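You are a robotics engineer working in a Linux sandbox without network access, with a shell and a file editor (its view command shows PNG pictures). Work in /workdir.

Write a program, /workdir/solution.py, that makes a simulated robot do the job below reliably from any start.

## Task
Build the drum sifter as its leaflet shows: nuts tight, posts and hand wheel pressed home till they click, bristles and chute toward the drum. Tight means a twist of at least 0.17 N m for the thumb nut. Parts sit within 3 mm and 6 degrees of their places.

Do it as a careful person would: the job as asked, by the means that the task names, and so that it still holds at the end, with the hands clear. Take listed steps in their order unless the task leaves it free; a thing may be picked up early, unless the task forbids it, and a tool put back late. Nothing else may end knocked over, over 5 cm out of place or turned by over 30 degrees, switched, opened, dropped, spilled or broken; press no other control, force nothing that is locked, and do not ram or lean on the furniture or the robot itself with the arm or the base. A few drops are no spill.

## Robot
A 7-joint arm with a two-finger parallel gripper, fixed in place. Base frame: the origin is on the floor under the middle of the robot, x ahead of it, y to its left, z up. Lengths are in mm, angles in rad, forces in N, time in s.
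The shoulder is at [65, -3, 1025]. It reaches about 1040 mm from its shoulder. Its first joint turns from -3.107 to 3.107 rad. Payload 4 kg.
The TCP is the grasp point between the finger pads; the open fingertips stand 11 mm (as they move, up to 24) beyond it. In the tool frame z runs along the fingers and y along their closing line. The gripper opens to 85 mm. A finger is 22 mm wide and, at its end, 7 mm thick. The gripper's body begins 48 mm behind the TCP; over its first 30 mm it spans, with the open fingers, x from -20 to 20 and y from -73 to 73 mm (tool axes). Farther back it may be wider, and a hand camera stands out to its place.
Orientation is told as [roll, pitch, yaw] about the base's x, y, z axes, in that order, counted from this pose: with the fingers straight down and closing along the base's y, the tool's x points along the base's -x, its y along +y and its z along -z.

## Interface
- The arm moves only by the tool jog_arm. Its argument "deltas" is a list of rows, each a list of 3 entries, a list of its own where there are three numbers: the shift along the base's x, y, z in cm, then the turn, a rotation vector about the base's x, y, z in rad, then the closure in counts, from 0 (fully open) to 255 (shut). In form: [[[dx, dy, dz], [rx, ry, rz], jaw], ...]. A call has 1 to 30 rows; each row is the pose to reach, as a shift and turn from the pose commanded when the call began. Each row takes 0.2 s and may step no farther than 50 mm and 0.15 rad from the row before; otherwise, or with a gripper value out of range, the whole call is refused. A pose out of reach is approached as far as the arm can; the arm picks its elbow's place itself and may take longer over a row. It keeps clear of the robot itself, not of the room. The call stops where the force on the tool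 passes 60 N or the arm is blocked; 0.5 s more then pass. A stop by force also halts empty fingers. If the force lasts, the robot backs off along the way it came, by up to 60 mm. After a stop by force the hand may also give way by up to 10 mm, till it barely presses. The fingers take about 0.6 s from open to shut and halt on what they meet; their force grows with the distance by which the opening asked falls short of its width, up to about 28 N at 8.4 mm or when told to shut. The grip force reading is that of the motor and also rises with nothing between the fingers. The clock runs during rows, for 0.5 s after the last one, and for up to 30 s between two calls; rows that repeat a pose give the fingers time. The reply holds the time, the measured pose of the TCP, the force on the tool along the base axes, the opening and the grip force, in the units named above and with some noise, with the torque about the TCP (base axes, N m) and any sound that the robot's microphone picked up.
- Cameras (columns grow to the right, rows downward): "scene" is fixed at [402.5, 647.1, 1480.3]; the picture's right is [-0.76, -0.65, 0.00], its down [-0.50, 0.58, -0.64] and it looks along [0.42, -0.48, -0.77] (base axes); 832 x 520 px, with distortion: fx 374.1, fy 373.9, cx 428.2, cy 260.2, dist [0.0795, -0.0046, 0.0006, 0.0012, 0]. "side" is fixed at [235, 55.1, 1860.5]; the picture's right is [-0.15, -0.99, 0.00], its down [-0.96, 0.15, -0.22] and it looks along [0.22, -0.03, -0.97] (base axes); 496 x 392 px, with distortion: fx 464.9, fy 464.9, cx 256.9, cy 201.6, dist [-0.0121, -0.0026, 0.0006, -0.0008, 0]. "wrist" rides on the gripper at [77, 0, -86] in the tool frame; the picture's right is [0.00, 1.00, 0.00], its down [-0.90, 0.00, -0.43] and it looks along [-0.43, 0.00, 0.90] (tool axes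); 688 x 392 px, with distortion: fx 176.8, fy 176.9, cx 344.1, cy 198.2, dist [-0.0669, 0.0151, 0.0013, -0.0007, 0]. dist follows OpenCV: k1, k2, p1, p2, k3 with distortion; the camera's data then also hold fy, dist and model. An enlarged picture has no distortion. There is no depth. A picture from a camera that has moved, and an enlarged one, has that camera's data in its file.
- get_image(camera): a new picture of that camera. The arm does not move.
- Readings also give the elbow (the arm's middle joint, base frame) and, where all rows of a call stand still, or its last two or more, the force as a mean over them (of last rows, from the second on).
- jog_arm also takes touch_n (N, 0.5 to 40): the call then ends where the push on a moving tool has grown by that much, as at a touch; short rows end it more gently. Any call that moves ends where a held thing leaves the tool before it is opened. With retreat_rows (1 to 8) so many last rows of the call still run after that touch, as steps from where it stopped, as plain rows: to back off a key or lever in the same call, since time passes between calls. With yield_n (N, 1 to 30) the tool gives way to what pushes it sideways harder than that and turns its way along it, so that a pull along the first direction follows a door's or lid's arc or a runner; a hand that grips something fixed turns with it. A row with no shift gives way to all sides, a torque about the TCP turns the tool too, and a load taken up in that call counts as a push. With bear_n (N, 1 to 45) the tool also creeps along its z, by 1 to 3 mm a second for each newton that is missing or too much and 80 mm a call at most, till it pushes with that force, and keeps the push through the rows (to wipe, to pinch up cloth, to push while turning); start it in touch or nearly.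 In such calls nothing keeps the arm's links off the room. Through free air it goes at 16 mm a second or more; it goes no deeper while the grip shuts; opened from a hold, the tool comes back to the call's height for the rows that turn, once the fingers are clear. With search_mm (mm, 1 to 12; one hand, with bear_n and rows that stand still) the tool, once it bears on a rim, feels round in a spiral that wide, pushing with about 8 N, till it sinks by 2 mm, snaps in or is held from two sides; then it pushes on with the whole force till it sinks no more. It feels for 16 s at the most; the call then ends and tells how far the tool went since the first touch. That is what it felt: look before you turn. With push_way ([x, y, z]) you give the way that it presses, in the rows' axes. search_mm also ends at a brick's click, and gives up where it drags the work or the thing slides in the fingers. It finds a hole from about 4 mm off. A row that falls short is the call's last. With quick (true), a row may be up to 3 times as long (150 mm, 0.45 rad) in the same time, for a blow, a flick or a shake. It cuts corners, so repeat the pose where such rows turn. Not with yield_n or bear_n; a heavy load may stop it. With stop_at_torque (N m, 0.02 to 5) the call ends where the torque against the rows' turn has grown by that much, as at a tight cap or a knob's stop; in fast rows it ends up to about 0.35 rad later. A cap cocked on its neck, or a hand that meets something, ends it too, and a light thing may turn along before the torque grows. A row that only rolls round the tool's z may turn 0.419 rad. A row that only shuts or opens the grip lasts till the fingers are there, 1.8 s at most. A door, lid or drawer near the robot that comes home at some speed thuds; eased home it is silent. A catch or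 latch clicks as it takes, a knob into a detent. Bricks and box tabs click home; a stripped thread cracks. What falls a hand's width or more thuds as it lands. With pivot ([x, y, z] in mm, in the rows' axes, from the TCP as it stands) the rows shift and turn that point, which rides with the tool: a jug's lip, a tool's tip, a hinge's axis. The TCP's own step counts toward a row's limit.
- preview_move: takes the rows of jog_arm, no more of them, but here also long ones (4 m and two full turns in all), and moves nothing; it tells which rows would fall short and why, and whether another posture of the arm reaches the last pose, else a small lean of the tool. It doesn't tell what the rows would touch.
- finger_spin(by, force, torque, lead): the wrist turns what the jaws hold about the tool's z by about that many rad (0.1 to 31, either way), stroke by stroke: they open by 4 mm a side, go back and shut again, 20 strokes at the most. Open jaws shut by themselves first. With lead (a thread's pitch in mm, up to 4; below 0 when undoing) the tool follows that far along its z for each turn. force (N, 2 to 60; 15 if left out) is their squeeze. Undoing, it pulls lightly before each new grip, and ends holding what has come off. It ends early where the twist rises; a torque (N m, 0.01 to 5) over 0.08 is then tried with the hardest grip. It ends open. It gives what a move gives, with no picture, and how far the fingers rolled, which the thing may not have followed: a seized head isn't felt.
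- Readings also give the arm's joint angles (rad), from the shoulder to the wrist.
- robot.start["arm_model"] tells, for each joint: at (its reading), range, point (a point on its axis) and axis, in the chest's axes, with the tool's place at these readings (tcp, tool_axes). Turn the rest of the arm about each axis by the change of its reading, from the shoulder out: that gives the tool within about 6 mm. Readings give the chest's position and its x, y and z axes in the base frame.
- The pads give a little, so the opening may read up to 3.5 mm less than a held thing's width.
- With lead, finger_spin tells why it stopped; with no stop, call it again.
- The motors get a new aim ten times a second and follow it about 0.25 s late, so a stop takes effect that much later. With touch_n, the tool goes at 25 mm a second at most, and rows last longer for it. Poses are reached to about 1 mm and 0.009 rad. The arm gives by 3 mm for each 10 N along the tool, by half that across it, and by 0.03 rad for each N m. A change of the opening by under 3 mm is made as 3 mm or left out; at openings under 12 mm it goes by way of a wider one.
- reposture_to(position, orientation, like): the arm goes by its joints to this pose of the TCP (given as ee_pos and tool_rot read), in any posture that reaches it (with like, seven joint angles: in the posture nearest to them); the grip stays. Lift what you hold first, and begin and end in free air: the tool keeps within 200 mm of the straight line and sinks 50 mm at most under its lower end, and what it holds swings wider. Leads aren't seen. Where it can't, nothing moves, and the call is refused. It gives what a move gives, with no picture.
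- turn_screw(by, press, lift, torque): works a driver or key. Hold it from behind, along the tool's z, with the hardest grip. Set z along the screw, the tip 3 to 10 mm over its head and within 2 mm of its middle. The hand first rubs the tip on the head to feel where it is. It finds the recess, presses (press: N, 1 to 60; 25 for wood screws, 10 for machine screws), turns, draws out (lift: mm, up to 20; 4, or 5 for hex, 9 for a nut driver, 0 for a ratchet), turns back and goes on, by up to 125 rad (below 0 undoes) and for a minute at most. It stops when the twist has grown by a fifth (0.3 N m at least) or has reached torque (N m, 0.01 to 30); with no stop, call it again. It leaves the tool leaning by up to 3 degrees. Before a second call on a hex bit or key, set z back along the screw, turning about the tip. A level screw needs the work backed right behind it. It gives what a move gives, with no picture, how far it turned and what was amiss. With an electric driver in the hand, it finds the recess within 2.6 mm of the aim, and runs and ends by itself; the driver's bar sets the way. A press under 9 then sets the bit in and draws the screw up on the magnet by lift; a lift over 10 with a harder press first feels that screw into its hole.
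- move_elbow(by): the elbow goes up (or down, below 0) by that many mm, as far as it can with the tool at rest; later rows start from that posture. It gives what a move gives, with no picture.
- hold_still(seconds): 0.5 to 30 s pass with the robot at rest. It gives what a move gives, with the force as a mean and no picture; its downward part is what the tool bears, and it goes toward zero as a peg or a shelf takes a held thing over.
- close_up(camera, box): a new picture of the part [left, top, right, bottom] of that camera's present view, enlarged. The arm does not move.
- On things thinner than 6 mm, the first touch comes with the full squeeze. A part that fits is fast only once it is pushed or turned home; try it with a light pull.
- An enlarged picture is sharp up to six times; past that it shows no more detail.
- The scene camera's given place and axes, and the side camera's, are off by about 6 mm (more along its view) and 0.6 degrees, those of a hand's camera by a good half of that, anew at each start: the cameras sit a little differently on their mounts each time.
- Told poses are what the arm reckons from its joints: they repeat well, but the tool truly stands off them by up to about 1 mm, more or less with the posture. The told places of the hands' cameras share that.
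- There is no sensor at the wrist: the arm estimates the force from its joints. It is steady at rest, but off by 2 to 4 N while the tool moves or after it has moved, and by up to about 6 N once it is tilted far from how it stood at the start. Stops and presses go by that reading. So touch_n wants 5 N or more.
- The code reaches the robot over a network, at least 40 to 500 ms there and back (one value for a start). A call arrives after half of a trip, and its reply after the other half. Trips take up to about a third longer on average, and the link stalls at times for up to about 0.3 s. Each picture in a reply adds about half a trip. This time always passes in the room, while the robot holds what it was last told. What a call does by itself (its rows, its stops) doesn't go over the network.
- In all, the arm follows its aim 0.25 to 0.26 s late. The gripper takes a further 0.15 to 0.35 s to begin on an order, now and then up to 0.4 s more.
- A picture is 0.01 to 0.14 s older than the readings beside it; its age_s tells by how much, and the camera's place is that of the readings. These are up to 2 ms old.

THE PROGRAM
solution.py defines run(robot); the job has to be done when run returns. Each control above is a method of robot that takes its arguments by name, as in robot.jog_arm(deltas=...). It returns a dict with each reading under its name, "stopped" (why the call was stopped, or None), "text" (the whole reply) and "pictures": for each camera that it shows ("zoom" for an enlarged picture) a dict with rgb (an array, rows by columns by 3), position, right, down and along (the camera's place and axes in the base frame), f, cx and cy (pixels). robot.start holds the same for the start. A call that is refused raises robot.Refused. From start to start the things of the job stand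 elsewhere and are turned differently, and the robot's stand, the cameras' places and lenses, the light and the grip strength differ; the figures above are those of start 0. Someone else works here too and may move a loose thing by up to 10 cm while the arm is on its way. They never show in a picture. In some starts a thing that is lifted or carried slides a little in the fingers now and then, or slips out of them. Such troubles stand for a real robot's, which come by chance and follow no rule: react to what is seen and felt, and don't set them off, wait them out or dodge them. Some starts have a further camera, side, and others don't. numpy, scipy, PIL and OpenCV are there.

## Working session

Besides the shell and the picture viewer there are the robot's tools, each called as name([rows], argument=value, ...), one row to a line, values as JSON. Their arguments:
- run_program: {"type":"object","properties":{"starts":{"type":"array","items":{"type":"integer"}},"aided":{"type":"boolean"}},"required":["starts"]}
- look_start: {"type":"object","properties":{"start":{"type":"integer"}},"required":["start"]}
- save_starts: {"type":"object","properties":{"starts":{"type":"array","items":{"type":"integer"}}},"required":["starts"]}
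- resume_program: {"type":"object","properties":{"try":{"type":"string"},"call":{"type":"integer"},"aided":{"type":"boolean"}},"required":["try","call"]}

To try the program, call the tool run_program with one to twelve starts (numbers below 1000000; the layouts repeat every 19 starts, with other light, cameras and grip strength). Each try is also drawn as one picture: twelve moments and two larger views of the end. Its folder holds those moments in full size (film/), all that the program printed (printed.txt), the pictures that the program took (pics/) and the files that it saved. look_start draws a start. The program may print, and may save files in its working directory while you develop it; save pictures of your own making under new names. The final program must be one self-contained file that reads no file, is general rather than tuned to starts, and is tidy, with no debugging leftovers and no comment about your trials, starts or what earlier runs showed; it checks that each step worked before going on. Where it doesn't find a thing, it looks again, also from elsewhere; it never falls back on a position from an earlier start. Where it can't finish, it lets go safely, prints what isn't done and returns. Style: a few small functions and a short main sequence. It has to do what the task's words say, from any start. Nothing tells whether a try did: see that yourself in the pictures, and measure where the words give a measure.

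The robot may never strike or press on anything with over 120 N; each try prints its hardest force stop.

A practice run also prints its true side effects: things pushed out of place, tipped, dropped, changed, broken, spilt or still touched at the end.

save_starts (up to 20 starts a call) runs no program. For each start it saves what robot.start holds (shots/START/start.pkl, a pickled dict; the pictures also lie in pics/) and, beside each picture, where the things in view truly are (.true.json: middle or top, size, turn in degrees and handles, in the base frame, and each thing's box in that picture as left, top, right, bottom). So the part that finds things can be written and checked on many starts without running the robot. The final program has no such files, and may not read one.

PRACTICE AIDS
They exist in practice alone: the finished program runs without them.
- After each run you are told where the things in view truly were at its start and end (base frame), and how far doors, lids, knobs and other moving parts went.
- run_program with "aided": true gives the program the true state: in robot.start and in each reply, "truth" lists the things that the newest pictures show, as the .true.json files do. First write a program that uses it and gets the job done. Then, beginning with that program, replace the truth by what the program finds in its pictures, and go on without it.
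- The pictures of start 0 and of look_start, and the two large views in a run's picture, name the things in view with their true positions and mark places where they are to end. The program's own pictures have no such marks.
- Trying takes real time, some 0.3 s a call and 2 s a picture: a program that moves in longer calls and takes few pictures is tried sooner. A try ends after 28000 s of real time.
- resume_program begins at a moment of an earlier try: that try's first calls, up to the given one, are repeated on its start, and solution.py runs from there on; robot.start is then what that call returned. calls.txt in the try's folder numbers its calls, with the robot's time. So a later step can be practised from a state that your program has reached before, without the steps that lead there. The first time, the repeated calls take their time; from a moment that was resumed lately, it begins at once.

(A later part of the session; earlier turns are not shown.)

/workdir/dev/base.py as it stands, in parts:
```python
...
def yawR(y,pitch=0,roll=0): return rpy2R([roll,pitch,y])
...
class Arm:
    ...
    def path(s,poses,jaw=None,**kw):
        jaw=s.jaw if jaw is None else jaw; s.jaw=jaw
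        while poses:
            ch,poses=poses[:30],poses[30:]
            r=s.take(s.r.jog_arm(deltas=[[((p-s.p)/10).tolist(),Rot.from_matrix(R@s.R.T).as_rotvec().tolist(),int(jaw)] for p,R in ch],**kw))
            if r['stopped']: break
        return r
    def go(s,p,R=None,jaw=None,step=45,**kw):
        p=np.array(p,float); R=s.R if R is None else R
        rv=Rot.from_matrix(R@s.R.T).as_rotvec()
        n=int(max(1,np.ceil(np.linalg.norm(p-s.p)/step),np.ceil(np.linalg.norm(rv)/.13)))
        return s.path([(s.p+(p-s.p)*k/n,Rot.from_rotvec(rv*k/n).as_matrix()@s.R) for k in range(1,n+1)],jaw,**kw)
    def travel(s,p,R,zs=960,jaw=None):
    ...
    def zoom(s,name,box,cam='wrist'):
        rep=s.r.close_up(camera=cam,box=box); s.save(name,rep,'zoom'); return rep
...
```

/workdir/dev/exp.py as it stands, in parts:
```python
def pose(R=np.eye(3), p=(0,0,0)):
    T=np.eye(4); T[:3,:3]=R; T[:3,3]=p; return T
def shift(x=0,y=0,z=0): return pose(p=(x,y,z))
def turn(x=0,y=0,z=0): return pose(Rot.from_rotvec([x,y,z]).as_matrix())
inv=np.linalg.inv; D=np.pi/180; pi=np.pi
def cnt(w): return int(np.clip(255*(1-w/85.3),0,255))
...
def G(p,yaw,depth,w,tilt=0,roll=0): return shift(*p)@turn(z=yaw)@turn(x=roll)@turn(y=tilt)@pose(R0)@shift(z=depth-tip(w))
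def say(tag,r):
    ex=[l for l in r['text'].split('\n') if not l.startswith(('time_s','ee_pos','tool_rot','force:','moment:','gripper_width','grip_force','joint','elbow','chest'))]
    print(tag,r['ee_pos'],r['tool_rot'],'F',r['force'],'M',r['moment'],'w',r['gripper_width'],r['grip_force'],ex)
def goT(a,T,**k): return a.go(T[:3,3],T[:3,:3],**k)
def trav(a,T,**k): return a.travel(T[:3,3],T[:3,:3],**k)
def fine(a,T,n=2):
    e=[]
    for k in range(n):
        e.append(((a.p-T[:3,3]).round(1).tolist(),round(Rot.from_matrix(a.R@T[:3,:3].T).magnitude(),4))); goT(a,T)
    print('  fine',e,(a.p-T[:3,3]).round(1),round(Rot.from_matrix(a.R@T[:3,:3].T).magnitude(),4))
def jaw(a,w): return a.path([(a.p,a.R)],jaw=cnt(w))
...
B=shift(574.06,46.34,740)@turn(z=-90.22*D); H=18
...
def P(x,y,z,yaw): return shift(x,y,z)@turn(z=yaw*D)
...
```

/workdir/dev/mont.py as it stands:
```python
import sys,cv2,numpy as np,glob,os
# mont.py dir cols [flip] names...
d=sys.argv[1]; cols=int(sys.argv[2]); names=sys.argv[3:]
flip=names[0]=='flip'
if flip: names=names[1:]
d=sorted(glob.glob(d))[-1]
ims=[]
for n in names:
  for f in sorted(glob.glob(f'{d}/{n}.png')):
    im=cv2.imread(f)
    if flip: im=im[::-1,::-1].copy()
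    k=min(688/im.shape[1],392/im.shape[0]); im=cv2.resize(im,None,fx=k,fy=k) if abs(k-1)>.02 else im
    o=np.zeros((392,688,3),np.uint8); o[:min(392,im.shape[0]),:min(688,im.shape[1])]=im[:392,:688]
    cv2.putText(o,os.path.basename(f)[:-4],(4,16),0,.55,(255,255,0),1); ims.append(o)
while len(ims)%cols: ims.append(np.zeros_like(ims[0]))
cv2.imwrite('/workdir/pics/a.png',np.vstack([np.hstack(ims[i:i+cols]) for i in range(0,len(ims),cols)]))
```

resume_program(try="010_start0", call=49)

```text
start 0: the program ran to its end; ended at 197 s after 62 calls; force stops 0; side effects: none; picture: runs/011_start0/film.png
truly, at the start (base frame, mm): long catch pan middle [416.0, 143.0, 755.0], turned -88.0 degrees; short catch pan middle [380.0, -1.0, 755.0], turned 108.0 degrees; drum stand middle [605.0, 405.0, 799.0], turned -90.0 degrees; axle keeper middle [724.0, 336.0, 746.0], turned 101.0 degrees; drum stand middle [605.0, 355.0, 799.0], turned -90.0 degrees; axle keeper middle [506.0, 329.0, 755.0], turned -12.0 degrees; mesh drum middle [376.0, -233.0, 802.0], turned 176.0 degrees; drum brush middle [552.0, -206.0, 758.0], turned -90.0 degrees; feed hopper middle [405.0, 331.0, 784.0], turned -8.0 degrees; thumb nut middle [430.0, 452.0, 747.0], turned -25.0 degrees; thumb nut middle [509.0, 398.0, 756.0], turned -110.0 degrees; thumb nut middle [730.0, 419.0, 747.0], turned 61.0 degrees; thumb nut middle [767.0, 241.0, 747.0], turned 94.0 degrees; hand wheel middle [563.0, -371.0, 752.0], turned -48.0 degrees; metal post middle [658.0, -155.0, 824.0], turned -90.0 degrees; metal post middle [658.0, -205.0, 824.0], turned -90.0 degrees
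truly, at the end (base frame, mm): long catch pan middle [574.0, 82.0, 774.0], turned -90.0 degrees; short catch pan middle [380.0, -1.0, 755.0], turned 108.0 degrees; drum stand middle [605.0, 405.0, 799.0], turned -90.0 degrees; axle keeper middle [574.0, -76.0, 874.0], turned -90.0 degrees; drum stand middle [575.0, 166.0, 808.0], turned -90.0 degrees; axle keeper middle [575.0, 165.0, 864.0], turned -90.0 degrees; mesh drum middle [576.0, 35.0, 840.0], turned 161.0 degrees; drum brush middle [552.0, -206.0, 758.0], turned -90.0 degrees; feed hopper middle [405.0, 331.0, 784.0], turned -8.0 degrees; thumb nut middle [430.0, 452.0, 747.0], turned -25.0 degrees; thumb nut middle [509.0, 398.0, 756.0], turned -109.0 degrees; thumb nut middle [730.0, 419.0, 747.0], turned 61.0 degrees; thumb nut middle [767.0, 241.0, 747.0], turned 94.0 degrees; hand wheel middle [563.0, -371.0, 752.0], turned -48.0 degrees; metal post middle [658.0, -155.0, 824.0], turned -90.0 degrees; metal post middle [658.0, -205.0, 824.0], turned -90.0 degrees
098, -1.634] F [1.0, 0.8, -1.7] M [-0.42, 0.23, 0.0] w 7.7 27.6 []
  fine [([0.6, 0.2, -0.5], 0.0025)] [ 0.4  0.2 -0.8] 0.0025
  target [573.4 -45.4 864.4]
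down [572.5, -45.4, 861.6] [0.0, 0.105, -1.577] F [2.1, -1.0, 0.2] M [0.36, 0.31, -0.08] w 7.7 27.4 []
open [572.2, -45.0, 861.7] [-0.002, 0.096, -1.573] F [0.9, -1.1, 0.2] M [0.19, 0.03, 0.18] w 28.0 0.1 ['mean force: [1.28, -1.1, 0.24]']
closed [506.1, 330.5, 775.7] [-0.005, 0.0, -1.778] F [1.8, -0.4, 1.4] M [0.31, 0.18, 0.01] w 17.9 27.6 ['mean force: [1.79, -0.66, 1.57]']
lift [505.1, 330.4, 805.2] [0.002, -0.004, -1.779] F [2.1, -1.0, -0.4] M [0.15, 0.43, -0.05] w 17.9 27.8 []
  fine [([0.4, -0.2, -0.2], 0.0058)] [ 0.2 -0.   0.1] 0.0095
[574.40588527 165.90690888 884.7       ]
down [574.3, 165.4, 896.9] [-0.004, 0.002, 3.138] F [1.0, -0.1, 1.4] M [0.18, 0.11, 0.03] w 17.9 28.0 ["stopped in row 6: the force on the tool changed by as much as was asked; the commanded pose now lies on the row's line, as far along as the tool got"]
search [575.5, 165.3, 886.7] [-0.007, -0.002, 3.138] F [1.2, -0.1, -0.1] M [0.08, 0.31, 0.27] w 17.9 27.6 ['mean force: [-0.01, -0.61, 5.64]', 'the tool went since the first touch: [1.1, -0.3, -10.1]', 'stopped in row 3: it sank and bears again, or is held from two sides; the commanded pose is now the measured one']
open [575.6, 165.3, 886.6] [-0.007, -0.002, 3.138] F [1.4, 0.0, -0.7] M [0.08, 0.29, 0.25] w 36.0 0.1 ['mean force: [1.42, 0.04, -0.53]']
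closed [719.2, 335.7, 769.0] [0.002, -0.353, 0.192] F [0.2, -1.1, 5.6] M [0.28, 0.22, 0.08] w 17.9 27.6 ['mean force: [-0.11, -1.36, 4.75]']
lift [717.6, 336.7, 795.1] [0.0, -0.351, 0.192] F [1.0, -2.0, -1.1] M [0.48, 0.1, 0.09] w 17.9 27.7 []
  fine [([0.1, 0.1, -1.2], 0.0031)] [0.2 0.2 0.2] 0.0031
[578.67718906 -72.72939797 887.        ]
down [578.9, -72.2, 910.3] [0.0, -0.351, 3.14] F [1.4, -1.3, 0.9] M [0.39, 0.0, 0.16] w 17.9 28.0 ["stopped in row 4: the force on the tool changed by as much as was asked; the commanded pose now lies on the row's line, as far along as the tool got"]
search [580.5, -76.1, 896.3] [0.005, -0.351, 3.14] F [2.4, 0.0, 1.1] M [0.25, 0.24, -0.05] w 17.9 27.9 ['mean force: [1.18, -0.84, 6.44]', 'the tool went since the first touch: [1.5, -3.8, -14.0]', 'stopped in row 3: it sank and bears again, or is held from two sides; the commanded pose is now the measured one']
open [580.4, -76.2, 896.4] [0.004, -0.351, 3.14] F [2.5, -0.3, 0.4] M [0.24, 0.26, -0.06] w 36.0 0.0 ['mean force: [2.39, -0.24, 0.51]']
```

```bash
cd /workdir; cut -c1-420 runs/011*/printed.txt
```

```text
start [566.7, -132.7, 937.2] [-0.002, -0.003, 3.137] F [0.2, -1.7, -0.2] M [0.5, -0.06, 0.09] w 0.0 20.7 ['mean force: [0.18, -1.7, -0.25]']
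search [566.2, -133.1, 856.5] [-0.002, -0.003, 3.137] F [0.4, 0.8, -2.0] M [-0.07, 0.24, 0.12] w 0.0 20.3 ['mean force: [0.75, 0.24, -1.13]']
8.271102666854858 94.3
down [566.5, -133.0, 847.5] [-0.002, -0.003, 3.137] F [1.0, -0.7, -1.0] M [0.1, 0.24, 0.08] w 0.0 19.9 []
9.340101480484009 95.5
open [566.4, -132.9, 847.9] [-0.002, -0.003, 3.137] F [0.4, -0.2, 0.3] M [0.02, -0.02, -0.12] w 36.0 0.2 ['mean force: [0.49, -0.36, 0.2]']
closed [369.8, -311.4, 815.4] [0.0, 0.099, -1.644] F [1.4, -2.0, 0.0] M [0.29, 0.2, 0.03] w 7.7 28.0 ['mean force: [1.46, -1.92, -0.02]']
lift [369.9, -311.9, 844.4] [-0.001, 0.098, -1.634] F [1.0, 0.8, -1.7] M [-0.42, 0.23, 0.0] w 7.7 27.6 []
  fine [([0.6, 0.2, -0.5], 0.0025)] [ 0.4  0.2 -0.8] 0.0025
  target [573.4 -45.4 864.4]
down [572.5, -45.4, 861.6] [0.0, 0.105, -1.577] F [2.1, -1.0, 0.2] M [0.36, 0.31, -0.08] w 7.7 27.4 []
open [572.2, -45.0, 861.7] [-0.002, 0.096, -1.573] F [0.9, -1.1, 0.2] M [0.19, 0.03, 0.18] w 28.0 0.1 ['mean force: [1.28, -1.1, 0.24]']
closed [506.1, 330.5, 775.7] [-0.005, 0.0, -1.778] F [1.8, -0.4, 1.4] M [0.31, 0.18, 0.01] w 17.9 27.6 ['mean force: [1.79, -0.66, 1.57]']
lift [505.1, 330.4, 805.2] [0.002, -0.004, -1.779] F [2.1, -1.0, -0.4] M [0.15, 0.43, -0.05] w 17.9 27.8 []
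  fine [([0.4, -0.2, -0.2], 0.0058)] [ 0.2 -0.   0.1] 0.0095
[574.40588527 165.90690888 884.7       ]
down [574.3, 165.4, 896.9] [-0.004, 0.002, 3.138] F [1.0, -0.1, 1.4] M [0.18, 0.11, 0.03] w 17.9 28.0 ["stopped in row 6: the force on the tool changed by as much as was asked; the commanded pose now lies on the row's line, as far along as the tool got"]
search [575.5, 165.3, 886.7] [-0.007, -0.002, 3.138] F [1.2, -0.1, -0.1] M [0.08, 0.31, 0.27] w 17.9 27.6 ['mean force: [-0.01, -0.61, 5.64]', 'the tool went since the first touch: [1.1, -0.3, -10.1]', 'stopped in row 3: it sank and bears again, or is held from two sides; the commanded pose is now the measured one']
open [575.6, 165.3, 886.6] [-0.007, -0.002, 3.138] F [1.4, 0.0, -0.7] M [0.08, 0.29, 0.25] w 36.0 0.1 ['mean force: [1.42, 0.04, -0.53]']
closed [719.2, 335.7, 769.0] [0.002, -0.353, 0.192] F [0.2, -1.1, 5.6] M [0.28, 0.22, 0.08] w 17.9 27.6 ['mean force: [-0.11, -1.36, 4.75]']
lift [717.6, 336.7, 795.1] [0.0, -0.351, 0.192] F [1.0, -2.0, -1.1] M [0.48, 0.1, 0.09] w 17.9 27.7 []
  fine [([0.1, 0.1, -1.2], 0.0031)] [0.2 0.2 0.2] 0.0031
[578.67718906 -72.72939797 887.        ]
down [578.9, -72.2, 910.3] [0.0, -0.351, 3.14] F [1.4, -1.3, 0.9] M [0.39, 0.0, 0.16] w 17.9 28.0 ["stopped in row 4: the force on the tool changed by as much as was asked; the commanded pose now lies on the row's line, as far along as the tool got"]
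search [580.5, -76.1, 896.3] [0.005, -0.351, 3.14] F [2.4, 0.0, 1.1] M [0.25, 0.24, -0.05] w 17.9 27.9 ['mean force: [1.18, -0.84, 6.44]', 'the tool went since the first touch: [1.5, -3.8, -14.0]', 'stopped in row 3: it sank and bears again, or is held from two sides; the commanded pose is now the measured one']
open [580.4, -76.2, 896.4] [0.004, -0.351, 3.14] F [2.5, -0.3, 0.4] M [0.24, 0.26, -0.06] w 36.0 0.0 ['mean force: [2.39, -0.24, 0.51]']
```

```bash
cd /workdir; cat runs/011_start0/calls.txt | tr '\n' ';' | cut -c1-2500; echo; head -3 runs/010_start0/calls.txt; tail -12 runs/009_start0/solution.py; cut -c1-250 runs/009_start0/printed.txt | head -30
```

```text
1 0.9 s jog_arm;2 4.0 s jog_arm;3 5.9 s jog_arm;4 7.2 s jog_arm;5 8.2 s jog_arm;6 9.5 s jog_arm;7 11.1 s jog_arm;8 12.8 s jog_arm;9 14.4 s jog_arm;10 15.9 s jog_arm;11 17.4 s jog_arm;12 18.4 s jog_arm;13 19.3 s jog_arm;14 19.5 s close_up;15 21.2 s jog_arm;16 23.0 s jog_arm;17 24.7 s jog_arm;18 26.3 s jog_arm;19 29.6 s jog_arm;20 31.1 s jog_arm;21 32.5 s jog_arm;22 33.4 s jog_arm;23 34.9 s jog_arm;24 36.5 s jog_arm;25 38.2 s jog_arm;26 40.1 s jog_arm;27 41.4 s jog_arm;28 42.3 s jog_arm;29 42.7 s close_up;30 45.0 s jog_arm;31 46.4 s jog_arm;32 47.7 s jog_arm;33 48.9 s jog_arm;34 50.3 s jog_arm;35 52.0 s jog_arm;36 52.3 s close_up;37 53.6 s jog_arm;38 55.7 s jog_arm;39 57.4 s jog_arm;40 58.8 s jog_arm;41 59.7 s jog_arm;42 61.0 s jog_arm;43 62.5 s jog_arm;44 67.7 s jog_arm;45 71.1 s jog_arm;46 72.4 s jog_arm;47 73.4 s jog_arm;48 73.6 s close_up;49 80.0 s jog_arm;50 81.2 s hold_still;51 81.5 s close_up;52 94.3 s jog_arm;53 95.5 s jog_arm;54 97.0 s jog_arm;55 98.7 s jog_arm;56 99.0 s close_up;57 101.2 s jog_arm;58 104.3 s jog_arm;59 106.6 s jog_arm;60 108.0 s jog_arm;61 108.9 s jog_arm;62 110.2 s jog_arm;63 111.8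 s jog_arm;64 113.5 s jog_arm;65 116.6 s jog_arm;66 117.8 s jog_arm;67 120.1 s jog_arm;68 121.0 s jog_arm;69 121.2 s close_up;70 123.5 s jog_arm;71 124.9 s jog_arm;72 126.6 s jog_arm;73 126.9 s close_up;74 128.3 s jog_arm;75 131.6 s jog_arm;76 134.3 s jog_arm;77 135.7 s jog_arm;78 136.7 s jog_arm;79 138.2 s jog_arm;80 139.7 s jog_arm;81 141.4 s jog_arm;82 144.4 s jog_arm;83 145.5 s jog_arm;84 146.9 s jog_arm;85 147.8 s jog_arm;86 148.1 s close_up;87 150.2 s jog_arm;88 150.4 s close_up;89 153.5 s jog_arm;90 154.8 s jog_arm;91 156.6 s jog_arm;92 156.8 s close_up;93 158.2 s jog_arm;94 164.2 s jog_arm;95 165.9 s jog_arm;96 167.3 s jog_arm;97 168.9 s jog_arm;98 170.3 s jog_arm;99 171.9 s jog_arm;100 173.6 s jog_arm;101 180.5 s jog_arm;102 181.7 s jog_arm;103 183.2 s jog_arm;104 184.2 s jog_arm;105 184.4 s close_up;106 186.1 s jog_arm;107 186.3 s close_up;108 193.4 s jog_arm;109 194.8 s jog_arm;110 196.5 s jog_arm;111 196.7 s close_up;

1 0.9 s jog_arm
2 4.0 s jog_arm
3 5.9 s jog_arm
    say('down',goT(a,shift(z=-over)@T,step=5,touch_n=touch)); say('open',jaw(a,w)); a.go(a.p+[0,0,50],step=12); a.zoom(name+'b',[194,130,494,301])
B=shift(574.06,46.34,740)@turn(z=-90.22*D); H=18
def xfer(a,P,Q,g,w,name,**k):
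    t=pick(a,P@g,w); place(a,Q@inv(P)@t,w,name,**k)
def P(x,y,z,yaw): return shift(x,y,z)@turn(z=yaw*D)
def run(robot):
    a=Arm(robot); a.take(robot.hold_still(seconds=.5)) if 0 else None
    Z=[194,130,494,301]
    T=P(380.15,-.67,740,107.5-180)@G((0,0,30),-pi/2,15,58)
    trav(a,shift(z=50)@T,jaw=cnt(72),zs=1010); a.zoom('p0',Z); goT(a,shift(z=10)@T,step=15); goT(a,T); a.zoom('p1',Z)
    for k,w in enumerate([62,57,52,45]):
        say(w,jaw(a,w)); a.zoom(f'p{k+2}',Z)
62 [380.0, -0.4, 774.1] [0.004, 0.003, -2.831] F [0.5, 1.4, 3.4] M [-0.07, 0.13, 0.15] w 65.6 1.3 ['mean force: [0.47, 1.2, 4.03]']
57 [380.1, -0.6, 774.1] [-0.002, -0.002, -2.833] F [0.8, 1.2, 3.7] M [0.0, 0.15, -0.07] w 61.1 0.8 ['mean force: [0.71, 1.31, 3.65]']
52 [379.4, -1.5, 773.9] [0.0, 0.004, -2.836] F [0.3, -0.7, 3.9] M [0.29, 0.24, 0.13] w 56.3 0.7 ['mean force: [0.09, 0.42, 3.89]']
45 [379.8, -0.4, 772.5] [0.0, 0.002, -2.836] F [0.5, -0.3, -0.4] M [0.36, 0.07, 0.05] w 45.6 0.7 ['mean force: [0.54, -0.18, 1.79]']
```

View /workdir/runs/011_start0/film.png

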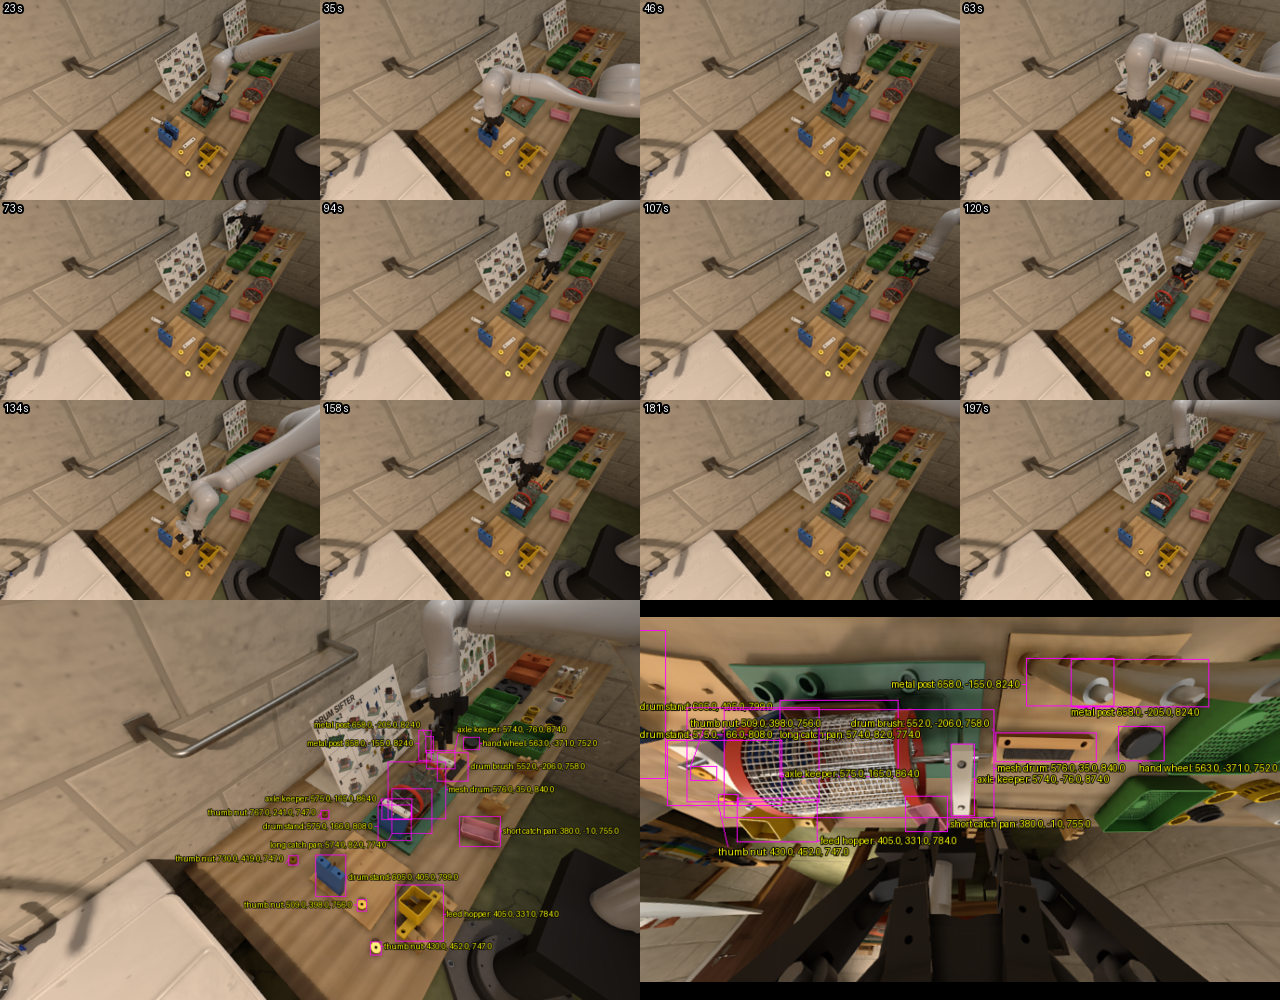

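```bash
cd /workdir; cat > dev/run.py <<'EOF'
def seat(a,T,name,bear=10,n=4,over=3,tol=2,way=(0,0,-1),mm=3):
    way=np.array(way,float)
    for k in range(n):
        left=(T[:3,3]-a.p)@way
        r=a.go(a.p+way*(left+over),step=5,touch_n=8); say(name+' down',r)
        if (T[:3,3]-a.p)@way<tol: break
        say(name+' search',a.path([(a.p,a.R)]*3,bear_n=bear,search_mm=mm,push_way=way.tolist()))
        if (T[:3,3]-a.p)@way<tol: break
def run(robot):
    a=Arm(robot); t0=time.time(); Z=[244,130,444,244]
    for k,(y,(u,v)) in enumerate(zip([-153.7,-203.7,-253.7,-303.7],[(-120,60),(-120,-60),(-60,68),(60,68)])):
        PP=P(658,y,749,0); g=G((0,0,150),-pi/2,60,14)
        T=PP@g; trav(a,shift(z=75)@T,jaw=cnt(30),zs=1010); a.zoom(f'post{k}h',Z); goT(a,T,step=15); say('closed',jaw(a,0)); t=pose(a.R,a.p)
        say('lift',goT(a,shift(z=45)@T,step=8))
        T=B@shift(u,v,H)@turn(z=0)@inv(PP)@t
        trav(a,shift(z=60)@T,zs=1040); goT(a,shift(z=26)@T,step=10); fine(a,shift(z=26)@T,1); a.zoom(f'post{k}',Z); print(T[:3,3])
        seat(a,T,f'post{k}')
        for f in (12,20,30):
            r=a.go(a.p+[0,0,-14],step=2,touch_n=f); say(f'press{f}',r)
        say('open',jaw(a,30)); a.go(a.p+[0,0,90],step=20); a.zoom(f'post{k}b',[194,130,494,301]); print(time.time()-t0,a.last['time_s'])
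    # brush: bar centre
    Pb=P(565,-204.7,749,-90)
    g=G((0,0,18),-pi/2,14,18)
    a.travel([560,-200,950],yawR(pi),zs=1010); a.zoom('brush',[172,14,516,210])
    a.travel([480,380,1000],yawR(pi/2),zs=1010); a.zoom('tray',[172,14,516,210])
EOF
cat dev/base.py dev/exp.py dev/run.py > solution.py
```

```text
(no output)
```

run_program(starts=[0,19])

```text
start 0: the program ran to its end; ended at 217 s after 95 calls; force stops 0; side effects: none; picture: runs/012_start0/film.png
truly, at the start (base frame, mm): long catch pan middle [416.0, 143.0, 755.0], turned -88.0 degrees; short catch pan middle [380.0, -1.0, 755.0], turned 108.0 degrees; drum stand middle [605.0, 405.0, 799.0], turned -90.0 degrees; axle keeper middle [724.0, 336.0, 746.0], turned 101.0 degrees; drum stand middle [605.0, 355.0, 799.0], turned -90.0 degrees; axle keeper middle [506.0, 329.0, 755.0], turned -12.0 degrees; mesh drum middle [376.0, -233.0, 802.0], turned 176.0 degrees; drum brush middle [552.0, -206.0, 758.0], turned -90.0 degrees; feed hopper middle [405.0, 331.0, 784.0], turned -8.0 degrees; thumb nut middle [430.0, 452.0, 747.0], turned -25.0 degrees; thumb nut middle [509.0, 398.0, 756.0], turned -110.0 degrees; thumb nut middle [730.0, 419.0, 747.0], turned 61.0 degrees; thumb nut middle [767.0, 241.0, 747.0], turned 94.0 degrees; hand wheel middle [563.0, -371.0, 752.0], turned -48.0 degrees; metal post middle [658.0, -155.0, 824.0], turned -90.0 degrees; metal post middle [658.0, -205.0, 824.0], turned -90.0 degrees
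truly, at the end (base frame, mm): long catch pan middle [416.0, 143.0, 755.0], turned -88.0 degrees; short catch pan middle [380.0, -1.0, 755.0], turned 108.0 degrees; drum stand middle [605.0, 405.0, 799.0], turned -90.0 degrees; axle keeper middle [724.0, 336.0, 746.0], turned 101.0 degrees; drum stand middle [605.0, 355.0, 799.0], turned -90.0 degrees; axle keeper middle [506.0, 329.0, 755.0], turned -12.0 degrees; mesh drum middle [376.0, -233.0, 802.0], turned 176.0 degrees; drum brush middle [552.0, -206.0, 758.0], turned -90.0 degrees; feed hopper middle [405.0, 331.0, 784.0], turned -8.0 degrees; thumb nut middle [430.0, 452.0, 747.0], turned -25.0 degrees; thumb nut middle [509.0, 398.0, 756.0], turned -110.0 degrees; thumb nut middle [730.0, 419.0, 747.0], turned 61.0 degrees; thumb nut middle [767.0, 241.0, 747.0], turned 94.0 degrees; hand wheel middle [563.0, -371.0, 752.0], turned -48.0 degrees; metal post middle [635.0, 165.0, 833.0], turned -180.0 degrees; metal post middle [515.0, 165.0, 833.0], turned 180.0 degrees
 on the tool changed by as much as was asked; the commanded pose now lies on the row's line, as far along as the tool got"]
post3 search [640.2, -14.4, 888.4] [-0.005, 0.007, 3.117] F [2.3, -1.0, 8.2] M [-0.05, 0.32, -0.08] w 13.6 27.7 ['mean force: [1.43, -0.59, 7.21]', 'the tool went since the first touch: [-2.1, -0.4, -0.5]']
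post3 down [639.5, -13.4, 888.4] [-0.005, 0.009, 3.133] F [2.7, -1.3, 0.0] M [0.31, 0.36, 0.09] w 13.6 27.4 ["stopped in row 3: the force on the tool changed by as much as was asked; the commanded pose now lies on the row's line, as far along as the tool got"]
post3 search [639.3, -9.4, 887.6] [0.0, 0.004, 3.119] F [0.3, -1.8, 7.7] M [-0.14, 0.22, 0.19] w 13.6 27.7 ['mean force: [1.37, -0.92, 7.44]', 'the tool went since the first touch: [-0.2, 3.7, -0.6]']
post3 down [639.4, -7.7, 887.9] [-0.007, -0.004, 3.135] F [1.3, -0.2, 0.7] M [0.01, -0.01, 0.13] w 13.6 28.0 ["stopped in row 3: the force on the tool changed by as much as was asked; the commanded pose now lies on the row's line, as far along as the tool got"]
post3 search [639.4, -6.4, 887.1] [0.003, -0.004, 3.122] F [0.6, -2.2, 8.7] M [-0.12, 0.47, 0.17] w 13.6 27.2 ['mean force: [1.24, -1.07, 7.61]', 'the tool went since the first touch: [-0.3, 1.4, -0.8]']
post3 down [640.6, -6.8, 886.8] [0.0, 0.002, 3.133] F [0.9, -0.8, 0.1] M [0.2, 0.1, -0.04] w 13.6 27.7 ["stopped in row 3: the force on the tool changed by as much as was asked; the commanded pose now lies on the row's line, as far along as the tool got"]
post3 search [639.8, -5.9, 886.0] [0.011, 0.002, 3.119] F [1.1, -3.1, 6.9] M [-0.04, 0.31, -0.01] w 13.6 28.4 ['mean force: [1.34, -0.87, 7.31]', 'the tool went since the first touch: [-0.9, 1.0, -0.7]']
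press12 [642.3, -6.2, 885.8] [0.005, 0.014, 3.128] F [1.4, 0.0, -0.9] M [-0.04, 0.23, 0.14] w 13.6 27.6 ["stopped in row 6: the force on the tool changed by as much as was asked; the commanded pose now lies on the row's line, as far along as the tool got"]
press20 [643.7, -6.0, 885.8] [0.005, 0.023, 3.128] F [0.7, -0.3, 0.4] M [0.15, 0.11, -0.03] w 13.6 27.4 ["stopped in row 7: the force on the tool changed by as much as was asked; the commanded pose now lies on the row's line, as far along as the tool got"]
press30 [645.2, -6.4, 885.6] [0.003, 0.023, 3.128] F [-0.5, 0.4, 20.0] M [-0.06, 0.11, 0.06] w 13.6 28.1 []
open [645.8, -6.1, 885.2] [0.003, 0.021, 3.127] F [1.0, -0.2, 0.3] M [0.21, 0.26, 0.11] w 29.6 0.0 ['mean force: [0.78, 0.06, 0.32]']
199.97793245315552 204.7

start 19: the program ran to its end; ended at 229 s after 97 calls; force stops 0; side effects: none; picture: runs/012_start19/film.png
truly, at the start (base frame, mm): long catch pan middle [416.0, 143.0, 755.0], turned -88.0 degrees; short catch pan middle [380.0, -1.0, 755.0], turned 108.0 degrees; drum stand middle [605.0, 405.0, 799.0], turned -90.0 degrees; axle keeper middle [724.0, 336.0, 746.0], turned 101.0 degrees; drum stand middle [605.0, 355.0, 799.0], turned -90.0 degrees; axle keeper middle [506.0, 329.0, 755.0], turned -12.0 degrees; mesh drum middle [376.0, -233.0, 802.0], turned 176.0 degrees; drum brush middle [552.0, -206.0, 758.0], turned -90.0 degrees; feed hopper middle [405.0, 331.0, 784.0], turned -8.0 degrees; thumb nut middle [430.0, 452.0, 747.0], turned -25.0 degrees; thumb nut middle [509.0, 398.0, 756.0], turned -110.0 degrees; thumb nut middle [730.0, 419.0, 747.0], turned 61.0 degrees; thumb nut middle [767.0, 241.0, 747.0], turned 94.0 degrees; hand wheel middle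 [563.0, -371.0, 752.0], turned -48.0 degrees; metal post middle [658.0, -155.0, 824.0], turned -90.0 degrees; metal post middle [658.0, -205.0, 824.0], turned -90.0 degrees
truly, at the end (base frame, mm): long catch pan middle [416.0, 143.0, 755.0], turned -88.0 degrees; short catch pan middle [380.0, -1.0, 755.0], turned 108.0 degrees; drum stand middle [605.0, 405.0, 799.0], turned -90.0 degrees; axle keeper middle [724.0, 336.0, 746.0], turned 101.0 degrees; drum stand middle [605.0, 355.0, 799.0], turned -90.0 degrees; axle keeper middle [506.0, 329.0, 755.0], turned -12.0 degrees; mesh drum middle [376.0, -233.0, 802.0], turned 176.0 degrees; drum brush middle [552.0, -206.0, 758.0], turned -90.0 degrees; feed hopper middle [405.0, 331.0, 784.0], turned -8.0 degrees; thumb nut middle [430.0, 452.0, 747.0], turned -25.0 degrees; thumb nut middle [509.0, 398.0, 756.0], turned -110.0 degrees; thumb nut middle [730.0, 419.0, 747.0], turned 61.0 degrees; thumb nut middle [767.0, 241.0, 747.0], turned 94.0 degrees; hand wheel middle [563.0, -371.0, 752.0], turned -48.0 degrees; metal post middle [630.0, 166.0, 833.0], turned -179.0 degrees; metal post middle [510.0, 163.0, 833.0], turned 168.0 degrees
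] w 13.9 39.5 ["stopped in row 5: the force on the tool changed by as much as was asked; the commanded pose now lies on the row's line, as far along as the tool got"]
post2 search [641.6, 108.1, 873.3] [0.016, 0.005, -3.14] F [0.3, -2.3, 7.9] M [-0.27, 0.14, -0.11] w 13.9 38.7 ['mean force: [0.72, -0.15, 7.05]', 'the tool went since the first touch: [-0.6, 1.9, -0.6]']
press12 [640.3, 106.3, 872.1] [0.006, 0.01, 3.142] F [-2.8, -2.1, 1.0] M [0.14, 0.19, -0.16] w 13.9 38.9 ['heard: snap', "stopped in row 6: the force on the tool changed by as much as was asked; the commanded pose now lies on the row's line, as far along as the tool got"]
press20 [640.3, 106.2, 872.0] [0.006, 0.009, 3.142] F [-2.1, -1.7, 1.5] M [0.08, 0.23, -0.08] w 13.9 39.3 ["stopped in row 7: the force on the tool changed by as much as was asked; the commanded pose now lies on the row's line, as far along as the tool got"]
press30 [640.4, 106.3, 872.0] [0.006, 0.009, 3.14] F [-10.4, -3.8, 22.6] M [-0.02, 0.57, -0.09] w 13.9 38.7 []
open [640.2, 106.3, 871.9] [0.007, 0.009, 3.142] F [1.8, -0.3, 0.4] M [0.0, 0.35, 0.0] w 30.4 0.0 ['mean force: [1.65, -0.54, 0.53]']
169.28530526161194 179.4
bad q [-0.47  1.08  0.    0.17 -0.    1.89  2.04]
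closed [658.9, -303.6, 863.4] [-0.002, -0.002, -1.573] F [1.1, -1.1, 0.7] M [0.05, 0.42, -0.19] w 13.9 38.8 ['mean force: [1.16, -0.9, 0.38]']
lift [658.4, -303.7, 908.9] [-0.002, -0.002, -1.573] F [0.7, -0.6, -1.6] M [0.25, 0.16, -0.1] w 13.9 38.6 []
  fine [([-0.3, -0.1, -0.3], 0.0045)] [ 0.1 -0.1 -0.1] 0.005
[641.92565935 -14.82103565 872.4       ]
post3 down [643.2, -15.1, 873.7] [-0.006, -0.005, 3.136] F [0.5, -0.8, 6.1] M [0.07, 0.3, -0.05] w 13.6 39.0 []
press12 [643.1, -14.5, 872.3] [-0.004, -0.004, 3.136] F [0.7, 2.1, 0.8] M [-0.07, 0.15, -0.1] w 13.6 38.6 ['heard: snap', "stopped in row 5: the force on the tool changed by as much as was asked; the commanded pose now lies on the row's line, as far along as the tool got"]
press20 [643.1, -14.5, 872.2] [-0.004, -0.004, 3.136] F [0.5, 0.9, 0.8] M [-0.03, 0.08, -0.18] w 13.6 38.4 ["stopped in row 7: the force on the tool changed by as much as was asked; the commanded pose now lies on the row's line, as far along as the tool got"]
press30 [643.2, -14.5, 872.2] [-0.003, -0.002, 3.136] F [-5.0, 1.6, 21.4] M [-0.12, 0.34, -0.18] w 13.6 39.0 []
open [643.1, -14.5, 872.2] [-0.003, -0.002, 3.136] F [1.2, -0.7, 0.0] M [0.09, 0.22, -0.17] w 30.4 0.1 ['mean force: [1.08, -0.57, 0.38]']
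199.09816932678223 215.2
```

```bash
cd /workdir; ls runs; cut -c1-420 runs/012*/printed.txt | sed "s/the commanded pose now lies on the row's line, as far along as the tool got//; s/the force on the tool changed by as much as was asked/touch/"
```

```text
002_start0
003_start0
004_start0
005_start0
006_start4
007_start16
008_start0
009_start0
010_start0
011_start0
012_start0
012_start19
closed [658.5, -153.5, 863.2] [0.006, 0.002, -1.578] F [2.2, 1.3, 0.4] M [0.07, 0.3, 0.04] w 14.1 27.2 ['mean force: [2.22, 1.25, 0.22]']
lift [657.9, -154.7, 908.6] [-0.005, 0.002, -1.567] F [2.4, -0.1, -1.4] M [0.31, 0.15, 0.05] w 14.1 27.5 []
  fine [([0.2, -0.0, -0.9], 0.0057)] [ 0.3 -0.1  0.6] 0.0074
[634.71840215 165.60796824 872.2       ]
post0 down [635.6, 165.4, 873.3] [0.002, -0.002, 3.136] F [2.0, 0.3, 6.4] M [0.04, 0.58, 0.14] w 14.1 28.0 []
press12 [636.1, 165.5, 872.1] [0.002, 0.0, 3.136] F [2.3, 0.4, 1.4] M [0.07, 0.37, 0.06] w 14.1 27.6 ['heard: snap', "stopped in row 5: touch; "]
press20 [635.9, 165.5, 872.1] [0.0, 0.005, 3.136] F [0.2, -0.9, 19.9] M [0.0, 0.52, 0.14] w 14.1 28.0 []
press30 [637.1, 165.5, 860.4] [0.0, 0.009, 3.136] F [-0.2, -1.2, 22.6] M [0.0, 0.54, 0.07] w 14.1 27.5 []
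open [637.0, 165.4, 860.5] [-0.001, 0.01, 3.136] F [1.2, -0.6, 0.4] M [0.06, 0.24, 0.13] w 29.6 0.1 ['mean force: [1.25, -0.56, 0.39]']
25.771045446395874 32.2
closed [658.2, -203.9, 863.0] [0.0, 0.0, -1.571] F [0.0, -1.4, 0.2] M [0.26, 0.2, 0.1] w 14.1 27.7 ['mean force: [0.02, -1.35, 0.04]']
lift [657.5, -203.7, 909.0] [0.0, 0.0, -1.571] F [0.9, -1.0, -1.0] M [0.31, 0.05, -0.07] w 14.1 27.8 []
  fine [([-0.6, 0.4, -0.4], 0.003)] [-0.  -0.6  0.4] 0.0021
[514.32044163 166.3702677  872.        ]
post1 down [514.6, 166.4, 872.7] [0.004, 0.002, 3.136] F [1.7, -0.8, 2.3] M [0.14, 0.11, -0.02] w 14.1 27.4 ["stopped in row 6: touch; "]
press12 [515.4, 165.8, 871.4] [0.002, 0.004, 3.136] F [3.6, -1.6, -1.3] M [0.13, 0.01, 0.03] w 14.1 27.9 ['heard: snap', "stopped in row 5: touch; "]
press20 [515.5, 165.9, 871.0] [0.004, 0.004, 3.136] F [3.1, -2.6, 0.7] M [0.17, 0.08, 0.1] w 14.1 27.6 ["stopped in row 7: touch; "]
press30 [515.9, 165.6, 866.7] [0.0, 0.009, 3.136] F [-1.3, -3.5, 16.5] M [0.08, -0.04, 0.05] w 14.1 28.3 []
open [515.8, 165.6, 866.7] [0.0, 0.009, 3.136] F [0.5, -0.5, -1.0] M [0.12, -0.18, 0.03] w 29.6 0.0 ['mean force: [0.65, -0.79, -0.91]']
54.920039653778076 64.8
closed [658.6, -253.5, 862.4] [0.0, -0.003, -1.566] F [1.6, -0.6, 0.8] M [0.11, 0.13, 0.09] w 14.1 27.8 ['mean force: [1.76, -0.52, 0.75]']
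lift [657.3, -253.9, 909.3] [0.007, 0.002, -1.574] F [1.0, -0.6, -1.2] M [0.05, 0.13, 0.05] w 14.1 27.7 []
  fine [([0.2, -0.3, 0.8], 0.0062)] [-0.5  0.3 -1.2] 0.0054
[642.48757631 105.47769356 871.4       ]
post2 down [643.1, 105.3, 872.3] [0.0, 0.002, -3.14] F [1.6, -1.1, 4.7] M [0.3, 0.48, 0.11] w 14.1 27.9 []
press12 [644.1, 105.4, 871.1] [0.0, 0.005, -3.14] F [0.5, -0.2, 0.2] M [0.2, -0.08, 0.11] w 14.1 27.6 ['heard: snap', "stopped in row 6: touch; "]
press20 [644.3, 105.3, 871.0] [-0.002, -0.003, -3.14] F [0.6, 0.5, 2.2] M [-0.01, -0.2, 0.15] w 14.1 28.3 ["stopped in row 7: touch; "]
press30 [644.3, 105.3, 870.6] [-0.003, 0.005, -3.14] F [-3.0, -0.7, 21.4] M [0.03, 0.14, 0.04] w 14.1 28.1 []
open [644.1, 105.4, 870.5] [-0.002, 0.003, -3.14] F [0.5, -0.1, 1.1] M [0.01, -0.12, 0.07] w 29.6 0.0 ['mean force: [0.56, -0.1, 1.18]']
83.95113110542297 97.8
bad q [-0.47  1.08  0.    0.17 -0.    1.89  2.04]
closed [657.6, -303.7, 863.5] [-0.005, 0.003, -1.569] F [1.2, -0.3, 0.8] M [0.27, 0.11, 0.15] w 14.1 27.6 ['mean force: [0.9, -0.12, 0.89]']
lift [658.2, -303.8, 908.5] [0.0, -0.004, -1.578] F [0.8, -0.5, -1.4] M [0.22, 0.07, -0.05] w 14.1 27.8 []
  fine [([0.2, 0.6, -1.1], 0.0029)] [-0.2 -0.5 -0.2] 0.0064
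[641.83065171 -13.52066126 872.5       ]
post3 down [642.7, -13.9, 889.1] [-0.007, 0.0, 3.14] F [1.5, 0.6, 0.4] M [-0.06, 0.15, 0.17] w 13.6 27.7 ["stopped in row 5: touch; "]
post3 search [640.2, -14.4, 888.4] [-0.005, 0.007, 3.117] F [2.3, -1.0, 8.2] M [-0.05, 0.32, -0.08] w 13.6 27.7 ['mean force: [1.43, -0.59, 7.21]', 'the tool went since the first touch: [-2.1, -0.4, -0.5]']
post3 down [639.5, -13.4, 888.4] [-0.005, 0.009, 3.133] F [2.7, -1.3, 0.0] M [0.31, 0.36, 0.09] w 13.6 27.4 ["stopped in row 3: touch; "]
post3 search [639.3, -9.4, 887.6] [0.0, 0.004, 3.119] F [0.3, -1.8, 7.7] M [-0.14, 0.22, 0.19] w 13.6 27.7 ['mean force: [1.37, -0.92, 7.44]', 'the tool went since the first touch: [-0.2, 3.7, -0.6]']
post3 down [639.4, -7.7, 887.9] [-0.007, -0.004, 3.135] F [1.3, -0.2, 0.7] M [0.01, -0.01, 0.13] w 13.6 28.0 ["stopped in row 3: touch; "]
post3 search [639.4, -6.4, 887.1] [0.003, -0.004, 3.122] F [0.6, -2.2, 8.7] M [-0.12, 0.47, 0.17] w 13.6 27.2 ['mean force: [1.24, -1.07, 7.61]', 'the tool went since the first touch: [-0.3, 1.4, -0.8]']
post3 down [640.6, -6.8, 886.8] [0.0, 0.002, 3.133] F [0.9, -0.8, 0.1] M [0.2, 0.1, -0.04] w 13.6 27.7 ["stopped in row 3: touch; "]
post3 search [639.8, -5.9, 886.0] [0.011, 0.002, 3.119] F [1.1, -3.1, 6.9] M [-0.04, 0.31, -0.01] w 13.6 28.4 ['mean force: [1.34, -0.87, 7.31]', 'the tool went since the first touch: [-0.9, 1.0, -0.7]']
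press12 [642.3, -6.2, 885.8] [0.005, 0.014, 3.128] F [1.4, 0.0, -0.9] M [-0.04, 0.23, 0.14] w 13.6 27.6 ["stopped in row 6: touch; "]
press20 [643.7, -6.0, 885.8] [0.005, 0.023, 3.128] F [0.7, -0.3, 0.4] M [0.15, 0.11, -0.03] w 13.6 27.4 ["stopped in row 7: touch; "]
press30 [645.2, -6.4, 885.6] [0.003, 0.023, 3.128] F [-0.5, 0.4, 20.0] M [-0.06, 0.11, 0.06] w 13.6 28.1 []
open [645.8, -6.1, 885.2] [0.003, 0.021, 3.127] F [1.0, -0.2, 0.3] M [0.21, 0.26, 0.11] w 29.6 0.0 ['mean force: [0.78, 0.06, 0.32]']
199.97793245315552 204.7
closed [658.2, -152.9, 863.6] [0.0, -0.002, -1.566] F [1.1, -0.1, 0.8] M [-0.09, 0.21, -0.1] w 13.9 38.6 ['mean force: [1.11, 0.02, 0.57]']
lift [658.3, -153.4, 908.6] [0.0, 0.0, -1.574] F [1.0, -1.5, -1.0] M [0.18, 0.02, -0.08] w 13.9 39.0 []
  fine [([0.3, 0.5, -0.1], 0.0074)] [ 1.  -0.3  0.3] 0.0045
[635.31954965 165.9056622  872.6       ]
post0 down [636.2, 165.8, 873.8] [0.005, 0.0, -3.138] F [0.3, -0.6, 5.4] M [-0.09, 0.38, -0.18] w 13.9 38.3 []
press12 [637.3, 165.0, 872.9] [0.002, 0.002, -3.138] F [0.9, -2.0, 1.8] M [0.15, 0.0, -0.15] w 13.9 38.8 ['heard: snap', "stopped in row 6: touch; "]
press20 [637.3, 165.1, 872.9] [0.002, 0.007, -3.138] F [-2.3, -4.1, 19.2] M [0.15, 0.33, -0.16] w 13.9 38.9 []
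press30 [638.6, 165.1, 862.1] [0.002, 0.014, -3.14] F [-1.9, -4.2, 23.8] M [0.0, 0.45, -0.04] w 13.9 38.8 []
open [638.5, 165.2, 862.1] [0.002, 0.013, -3.138] F [0.8, -0.4, -0.1] M [0.05, 0.34, -0.08] w 30.4 0.0 ['mean force: [0.93, -0.7, 0.28]']
28.15267276763916 39.8
closed [657.9, -203.7, 863.9] [0.0, -0.002, -1.569] F [0.2, -0.4, 0.6] M [-0.09, 0.34, -0.08] w 13.9 39.1 ['mean force: [0.13, -0.46, 0.57]']
lift [658.2, -203.7, 909.0] [0.0, 0.0, -1.569] F [0.2, -0.9, -2.0] M [0.13, 0.13, -0.05] w 13.9 38.1 []
  fine [([-0.2, -0.5, -0.2], 0.0041)] [-0.1  0.   0.3] 0.009
[514.52159207 166.66949755 872.9       ]
post1 down [515.0, 166.8, 897.5] [-0.005, -0.007, -3.138] F [0.5, -1.0, 0.4] M [0.12, 0.24, -0.2] w 13.6 38.9 ["stopped in row 3: touch; "]
post1 search [518.7, 163.0, 882.6] [-0.016, 0.005, -3.14] F [0.2, -0.4, 1.3] M [-0.08, 0.27, -0.01] w 13.6 38.5 ['mean force: [0.23, -0.89, 6.47]', 'the tool went since the first touch: [3.5, -3.6, -14.8]', 'stopped in row 3: it sank and bears again, or is held from two sides; the commanded pose is now the measured one']
post1 down [519.0, 163.2, 882.6] [-0.016, 0.005, -3.14] F [0.6, 0.0, 1.7] M [-0.01, 0.3, -0.06] w 13.6 38.4 ["stopped in row 3: touch; "]
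post1 search [521.2, 164.3, 881.8] [-0.01, 0.0, 3.131] F [-1.7, -1.3, 7.2] M [0.02, 0.5, -0.09] w 13.6 39.1 ['mean force: [0.48, -0.75, 7.3]', 'the tool went since the first touch: [1.8, 1.1, -0.4]']
post1 down [520.7, 164.0, 881.0] [-0.01, 0.009, 3.14] F [-0.1, -0.1, -0.9] M [-0.06, 0.38, -0.11] w 13.6 38.8 ['heard: snap', "stopped in row 3: touch; "]
post1 search [515.6, 164.4, 881.0] [-0.011, 0.021, -3.14] F [1.4, 1.4, -0.2] M [-0.03, 0.3, -0.12] w 13.6 39.3 ['mean force: [-2.24, 0.9, 6.65]', 'the tool went since the first touch: [-5.1, 0.4, 0.0]', 'stopped in row 3: it sank and bears again, or is held from two sides; the commanded pose is now the measured one']
post1 down [515.5, 164.5, 881.0] [-0.01, 0.023, -3.14] F [1.4, 0.5, -0.1] M [-0.15, 0.29, -0.13] w 13.6 38.6 ["stopped in row 3: touch; "]
post1 search [510.0, 163.0, 880.6] [-0.009, 0.042, 3.089] F [1.9, 0.3, 7.8] M [-0.28, 0.19, -0.16] w 13.6 38.5 ['mean force: [1.03, -1.55, 6.92]', 'the tool went since the first touch: [-5.5, -1.6, -0.4]']
press12 [509.9, 163.1, 880.6] [-0.005, 0.042, 3.103] F [3.8, 0.2, -0.3] M [-0.13, 0.3, -0.04] w 13.6 38.5 ["stopped in row 5: touch; "]
press20 [509.9, 163.1, 880.5] [-0.007, 0.044, 3.11] F [4.2, -0.5, -0.1] M [-0.15, 0.2, -0.2] w 13.6 38.8 ["stopped in row 7: touch; "]
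press30 [510.2, 163.1, 880.5] [-0.005, 0.04, 3.112] F [-1.4, -2.1, 24.7] M [-0.21, 0.51, -0.18] w 13.6 38.6 []
open [510.8, 163.5, 880.4] [-0.005, 0.04, 3.112] F [1.0, -0.6, 0.0] M [0.04, 0.35, 0.01] w 30.4 0.1 ['mean force: [1.1, -0.76, 0.25]']
120.59448909759521 126.5
closed [658.2, -253.8, 863.7] [0.005, 0.0, -1.569] F [0.4, -0.8, -0.3] M [0.02, 0.19, -0.18] w 13.9 38.5 ['mean force: [0.55, -0.55, -0.33]']
lift [658.9, -253.1, 908.0] [-0.002, -0.003, -1.578] F [0.5, -0.8, -1.7] M [0.17, 0.28, -0.26] w 13.9 39.1 []
  fine [([-0.3, -0.3, -0.4], 0.0065)] [-0.3 -0.3  0.2] 0.0082
[642.18911441 105.87884253 872.7       ]
post2 down [642.6, 105.8, 887.9] [0.009, -0.002, -3.138] F [0.7, -1.2, 0.0] M [0.15, 0.1, 0.0] w 13.9 39.5 ["stopped in row 5: touch; "]
post2 search [641.6, 108.1, 873.3] [0.016, 0.005, -3.14] F [0.3, -2.3, 7.9] M [-0.27, 0.14, -0.11] w 13.9 38.7 ['mean force: [0.72, -0.15, 7.05]', 'the tool went since the first touch: [-0.6, 1.9, -0.6]']
press12 [640.3, 106.3, 872.1] [0.006, 0.01, 3.142] F [-2.8, -2.1, 1.0] M [0.14, 0.19, -0.16] w 13.9 38.9 ['heard: snap', "stopped in row 6: touch; "]
press20 [640.3, 106.2, 872.0] [0.006, 0.009, 3.142] F [-2.1, -1.7, 1.5] M [0.08, 0.23, -0.08] w 13.9 39.3 ["stopped in row 7: touch; "]
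press30 [640.4, 106.3, 872.0] [0.006, 0.009, 3.14] F [-10.4, -3.8, 22.6] M [-0.02, 0.57, -0.09] w 13.9 38.7 []
open [640.2, 106.3, 871.9] [0.007, 0.009, 3.142] F [1.8, -0.3, 0.4] M [0.0, 0.35, 0.0] w 30.4 0.0 ['mean force: [1.65, -0.54, 0.53]']
169.28530526161194 179.4
bad q [-0.47  1.08  0.    0.17 -0.    1.89  2.04]
closed [658.9, -303.6, 863.4] [-0.002, -0.002, -1.573] F [1.1, -1.1, 0.7] M [0.05, 0.42, -0.19] w 13.9 38.8 ['mean force: [1.16, -0.9, 0.38]']
lift [658.4, -303.7, 908.9] [-0.002, -0.002, -1.573] F [0.7, -0.6, -1.6] M [0.25, 0.16, -0.1] w 13.9 38.6 []
  fine [([-0.3, -0.1, -0.3], 0.0045)] [ 0.1 -0.1 -0.1] 0.005
[641.92565935 -14.82103565 872.4       ]
post3 down [643.2, -15.1, 873.7] [-0.006, -0.005, 3.136] F [0.5, -0.8, 6.1] M [0.07, 0.3, -0.05] w 13.6 39.0 []
press12 [643.1, -14.5, 872.3] [-0.004, -0.004, 3.136] F [0.7, 2.1, 0.8] M [-0.07, 0.15, -0.1] w 13.6 38.6 ['heard: snap', "stopped in row 5: touch; "]
press20 [643.1, -14.5, 872.2] [-0.004, -0.004, 3.136] F [0.5, 0.9, 0.8] M [-0.03, 0.08, -0.18] w 13.6 38.4 ["stopped in row 7: touch; "]
press30 [643.2, -14.5, 872.2] [-0.003, -0.002, 3.136] F [-5.0, 1.6, 21.4] M [-0.12, 0.34, -0.18] w 13.6 39.0 []
open [643.1, -14.5, 872.2] [-0.003, -0.002, 3.136] F [1.2, -0.7, 0.0] M [0.09, 0.22, -0.17] w 30.4 0.1 ['mean force: [1.08, -0.57, 0.38]']
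199.09816932678223 215.2
```

```bash
cd /workdir; python3 dev/mont.py 'runs/012_start0' 2 post0h post0 post3 post3b brush tray
```

```text
(no output)
```

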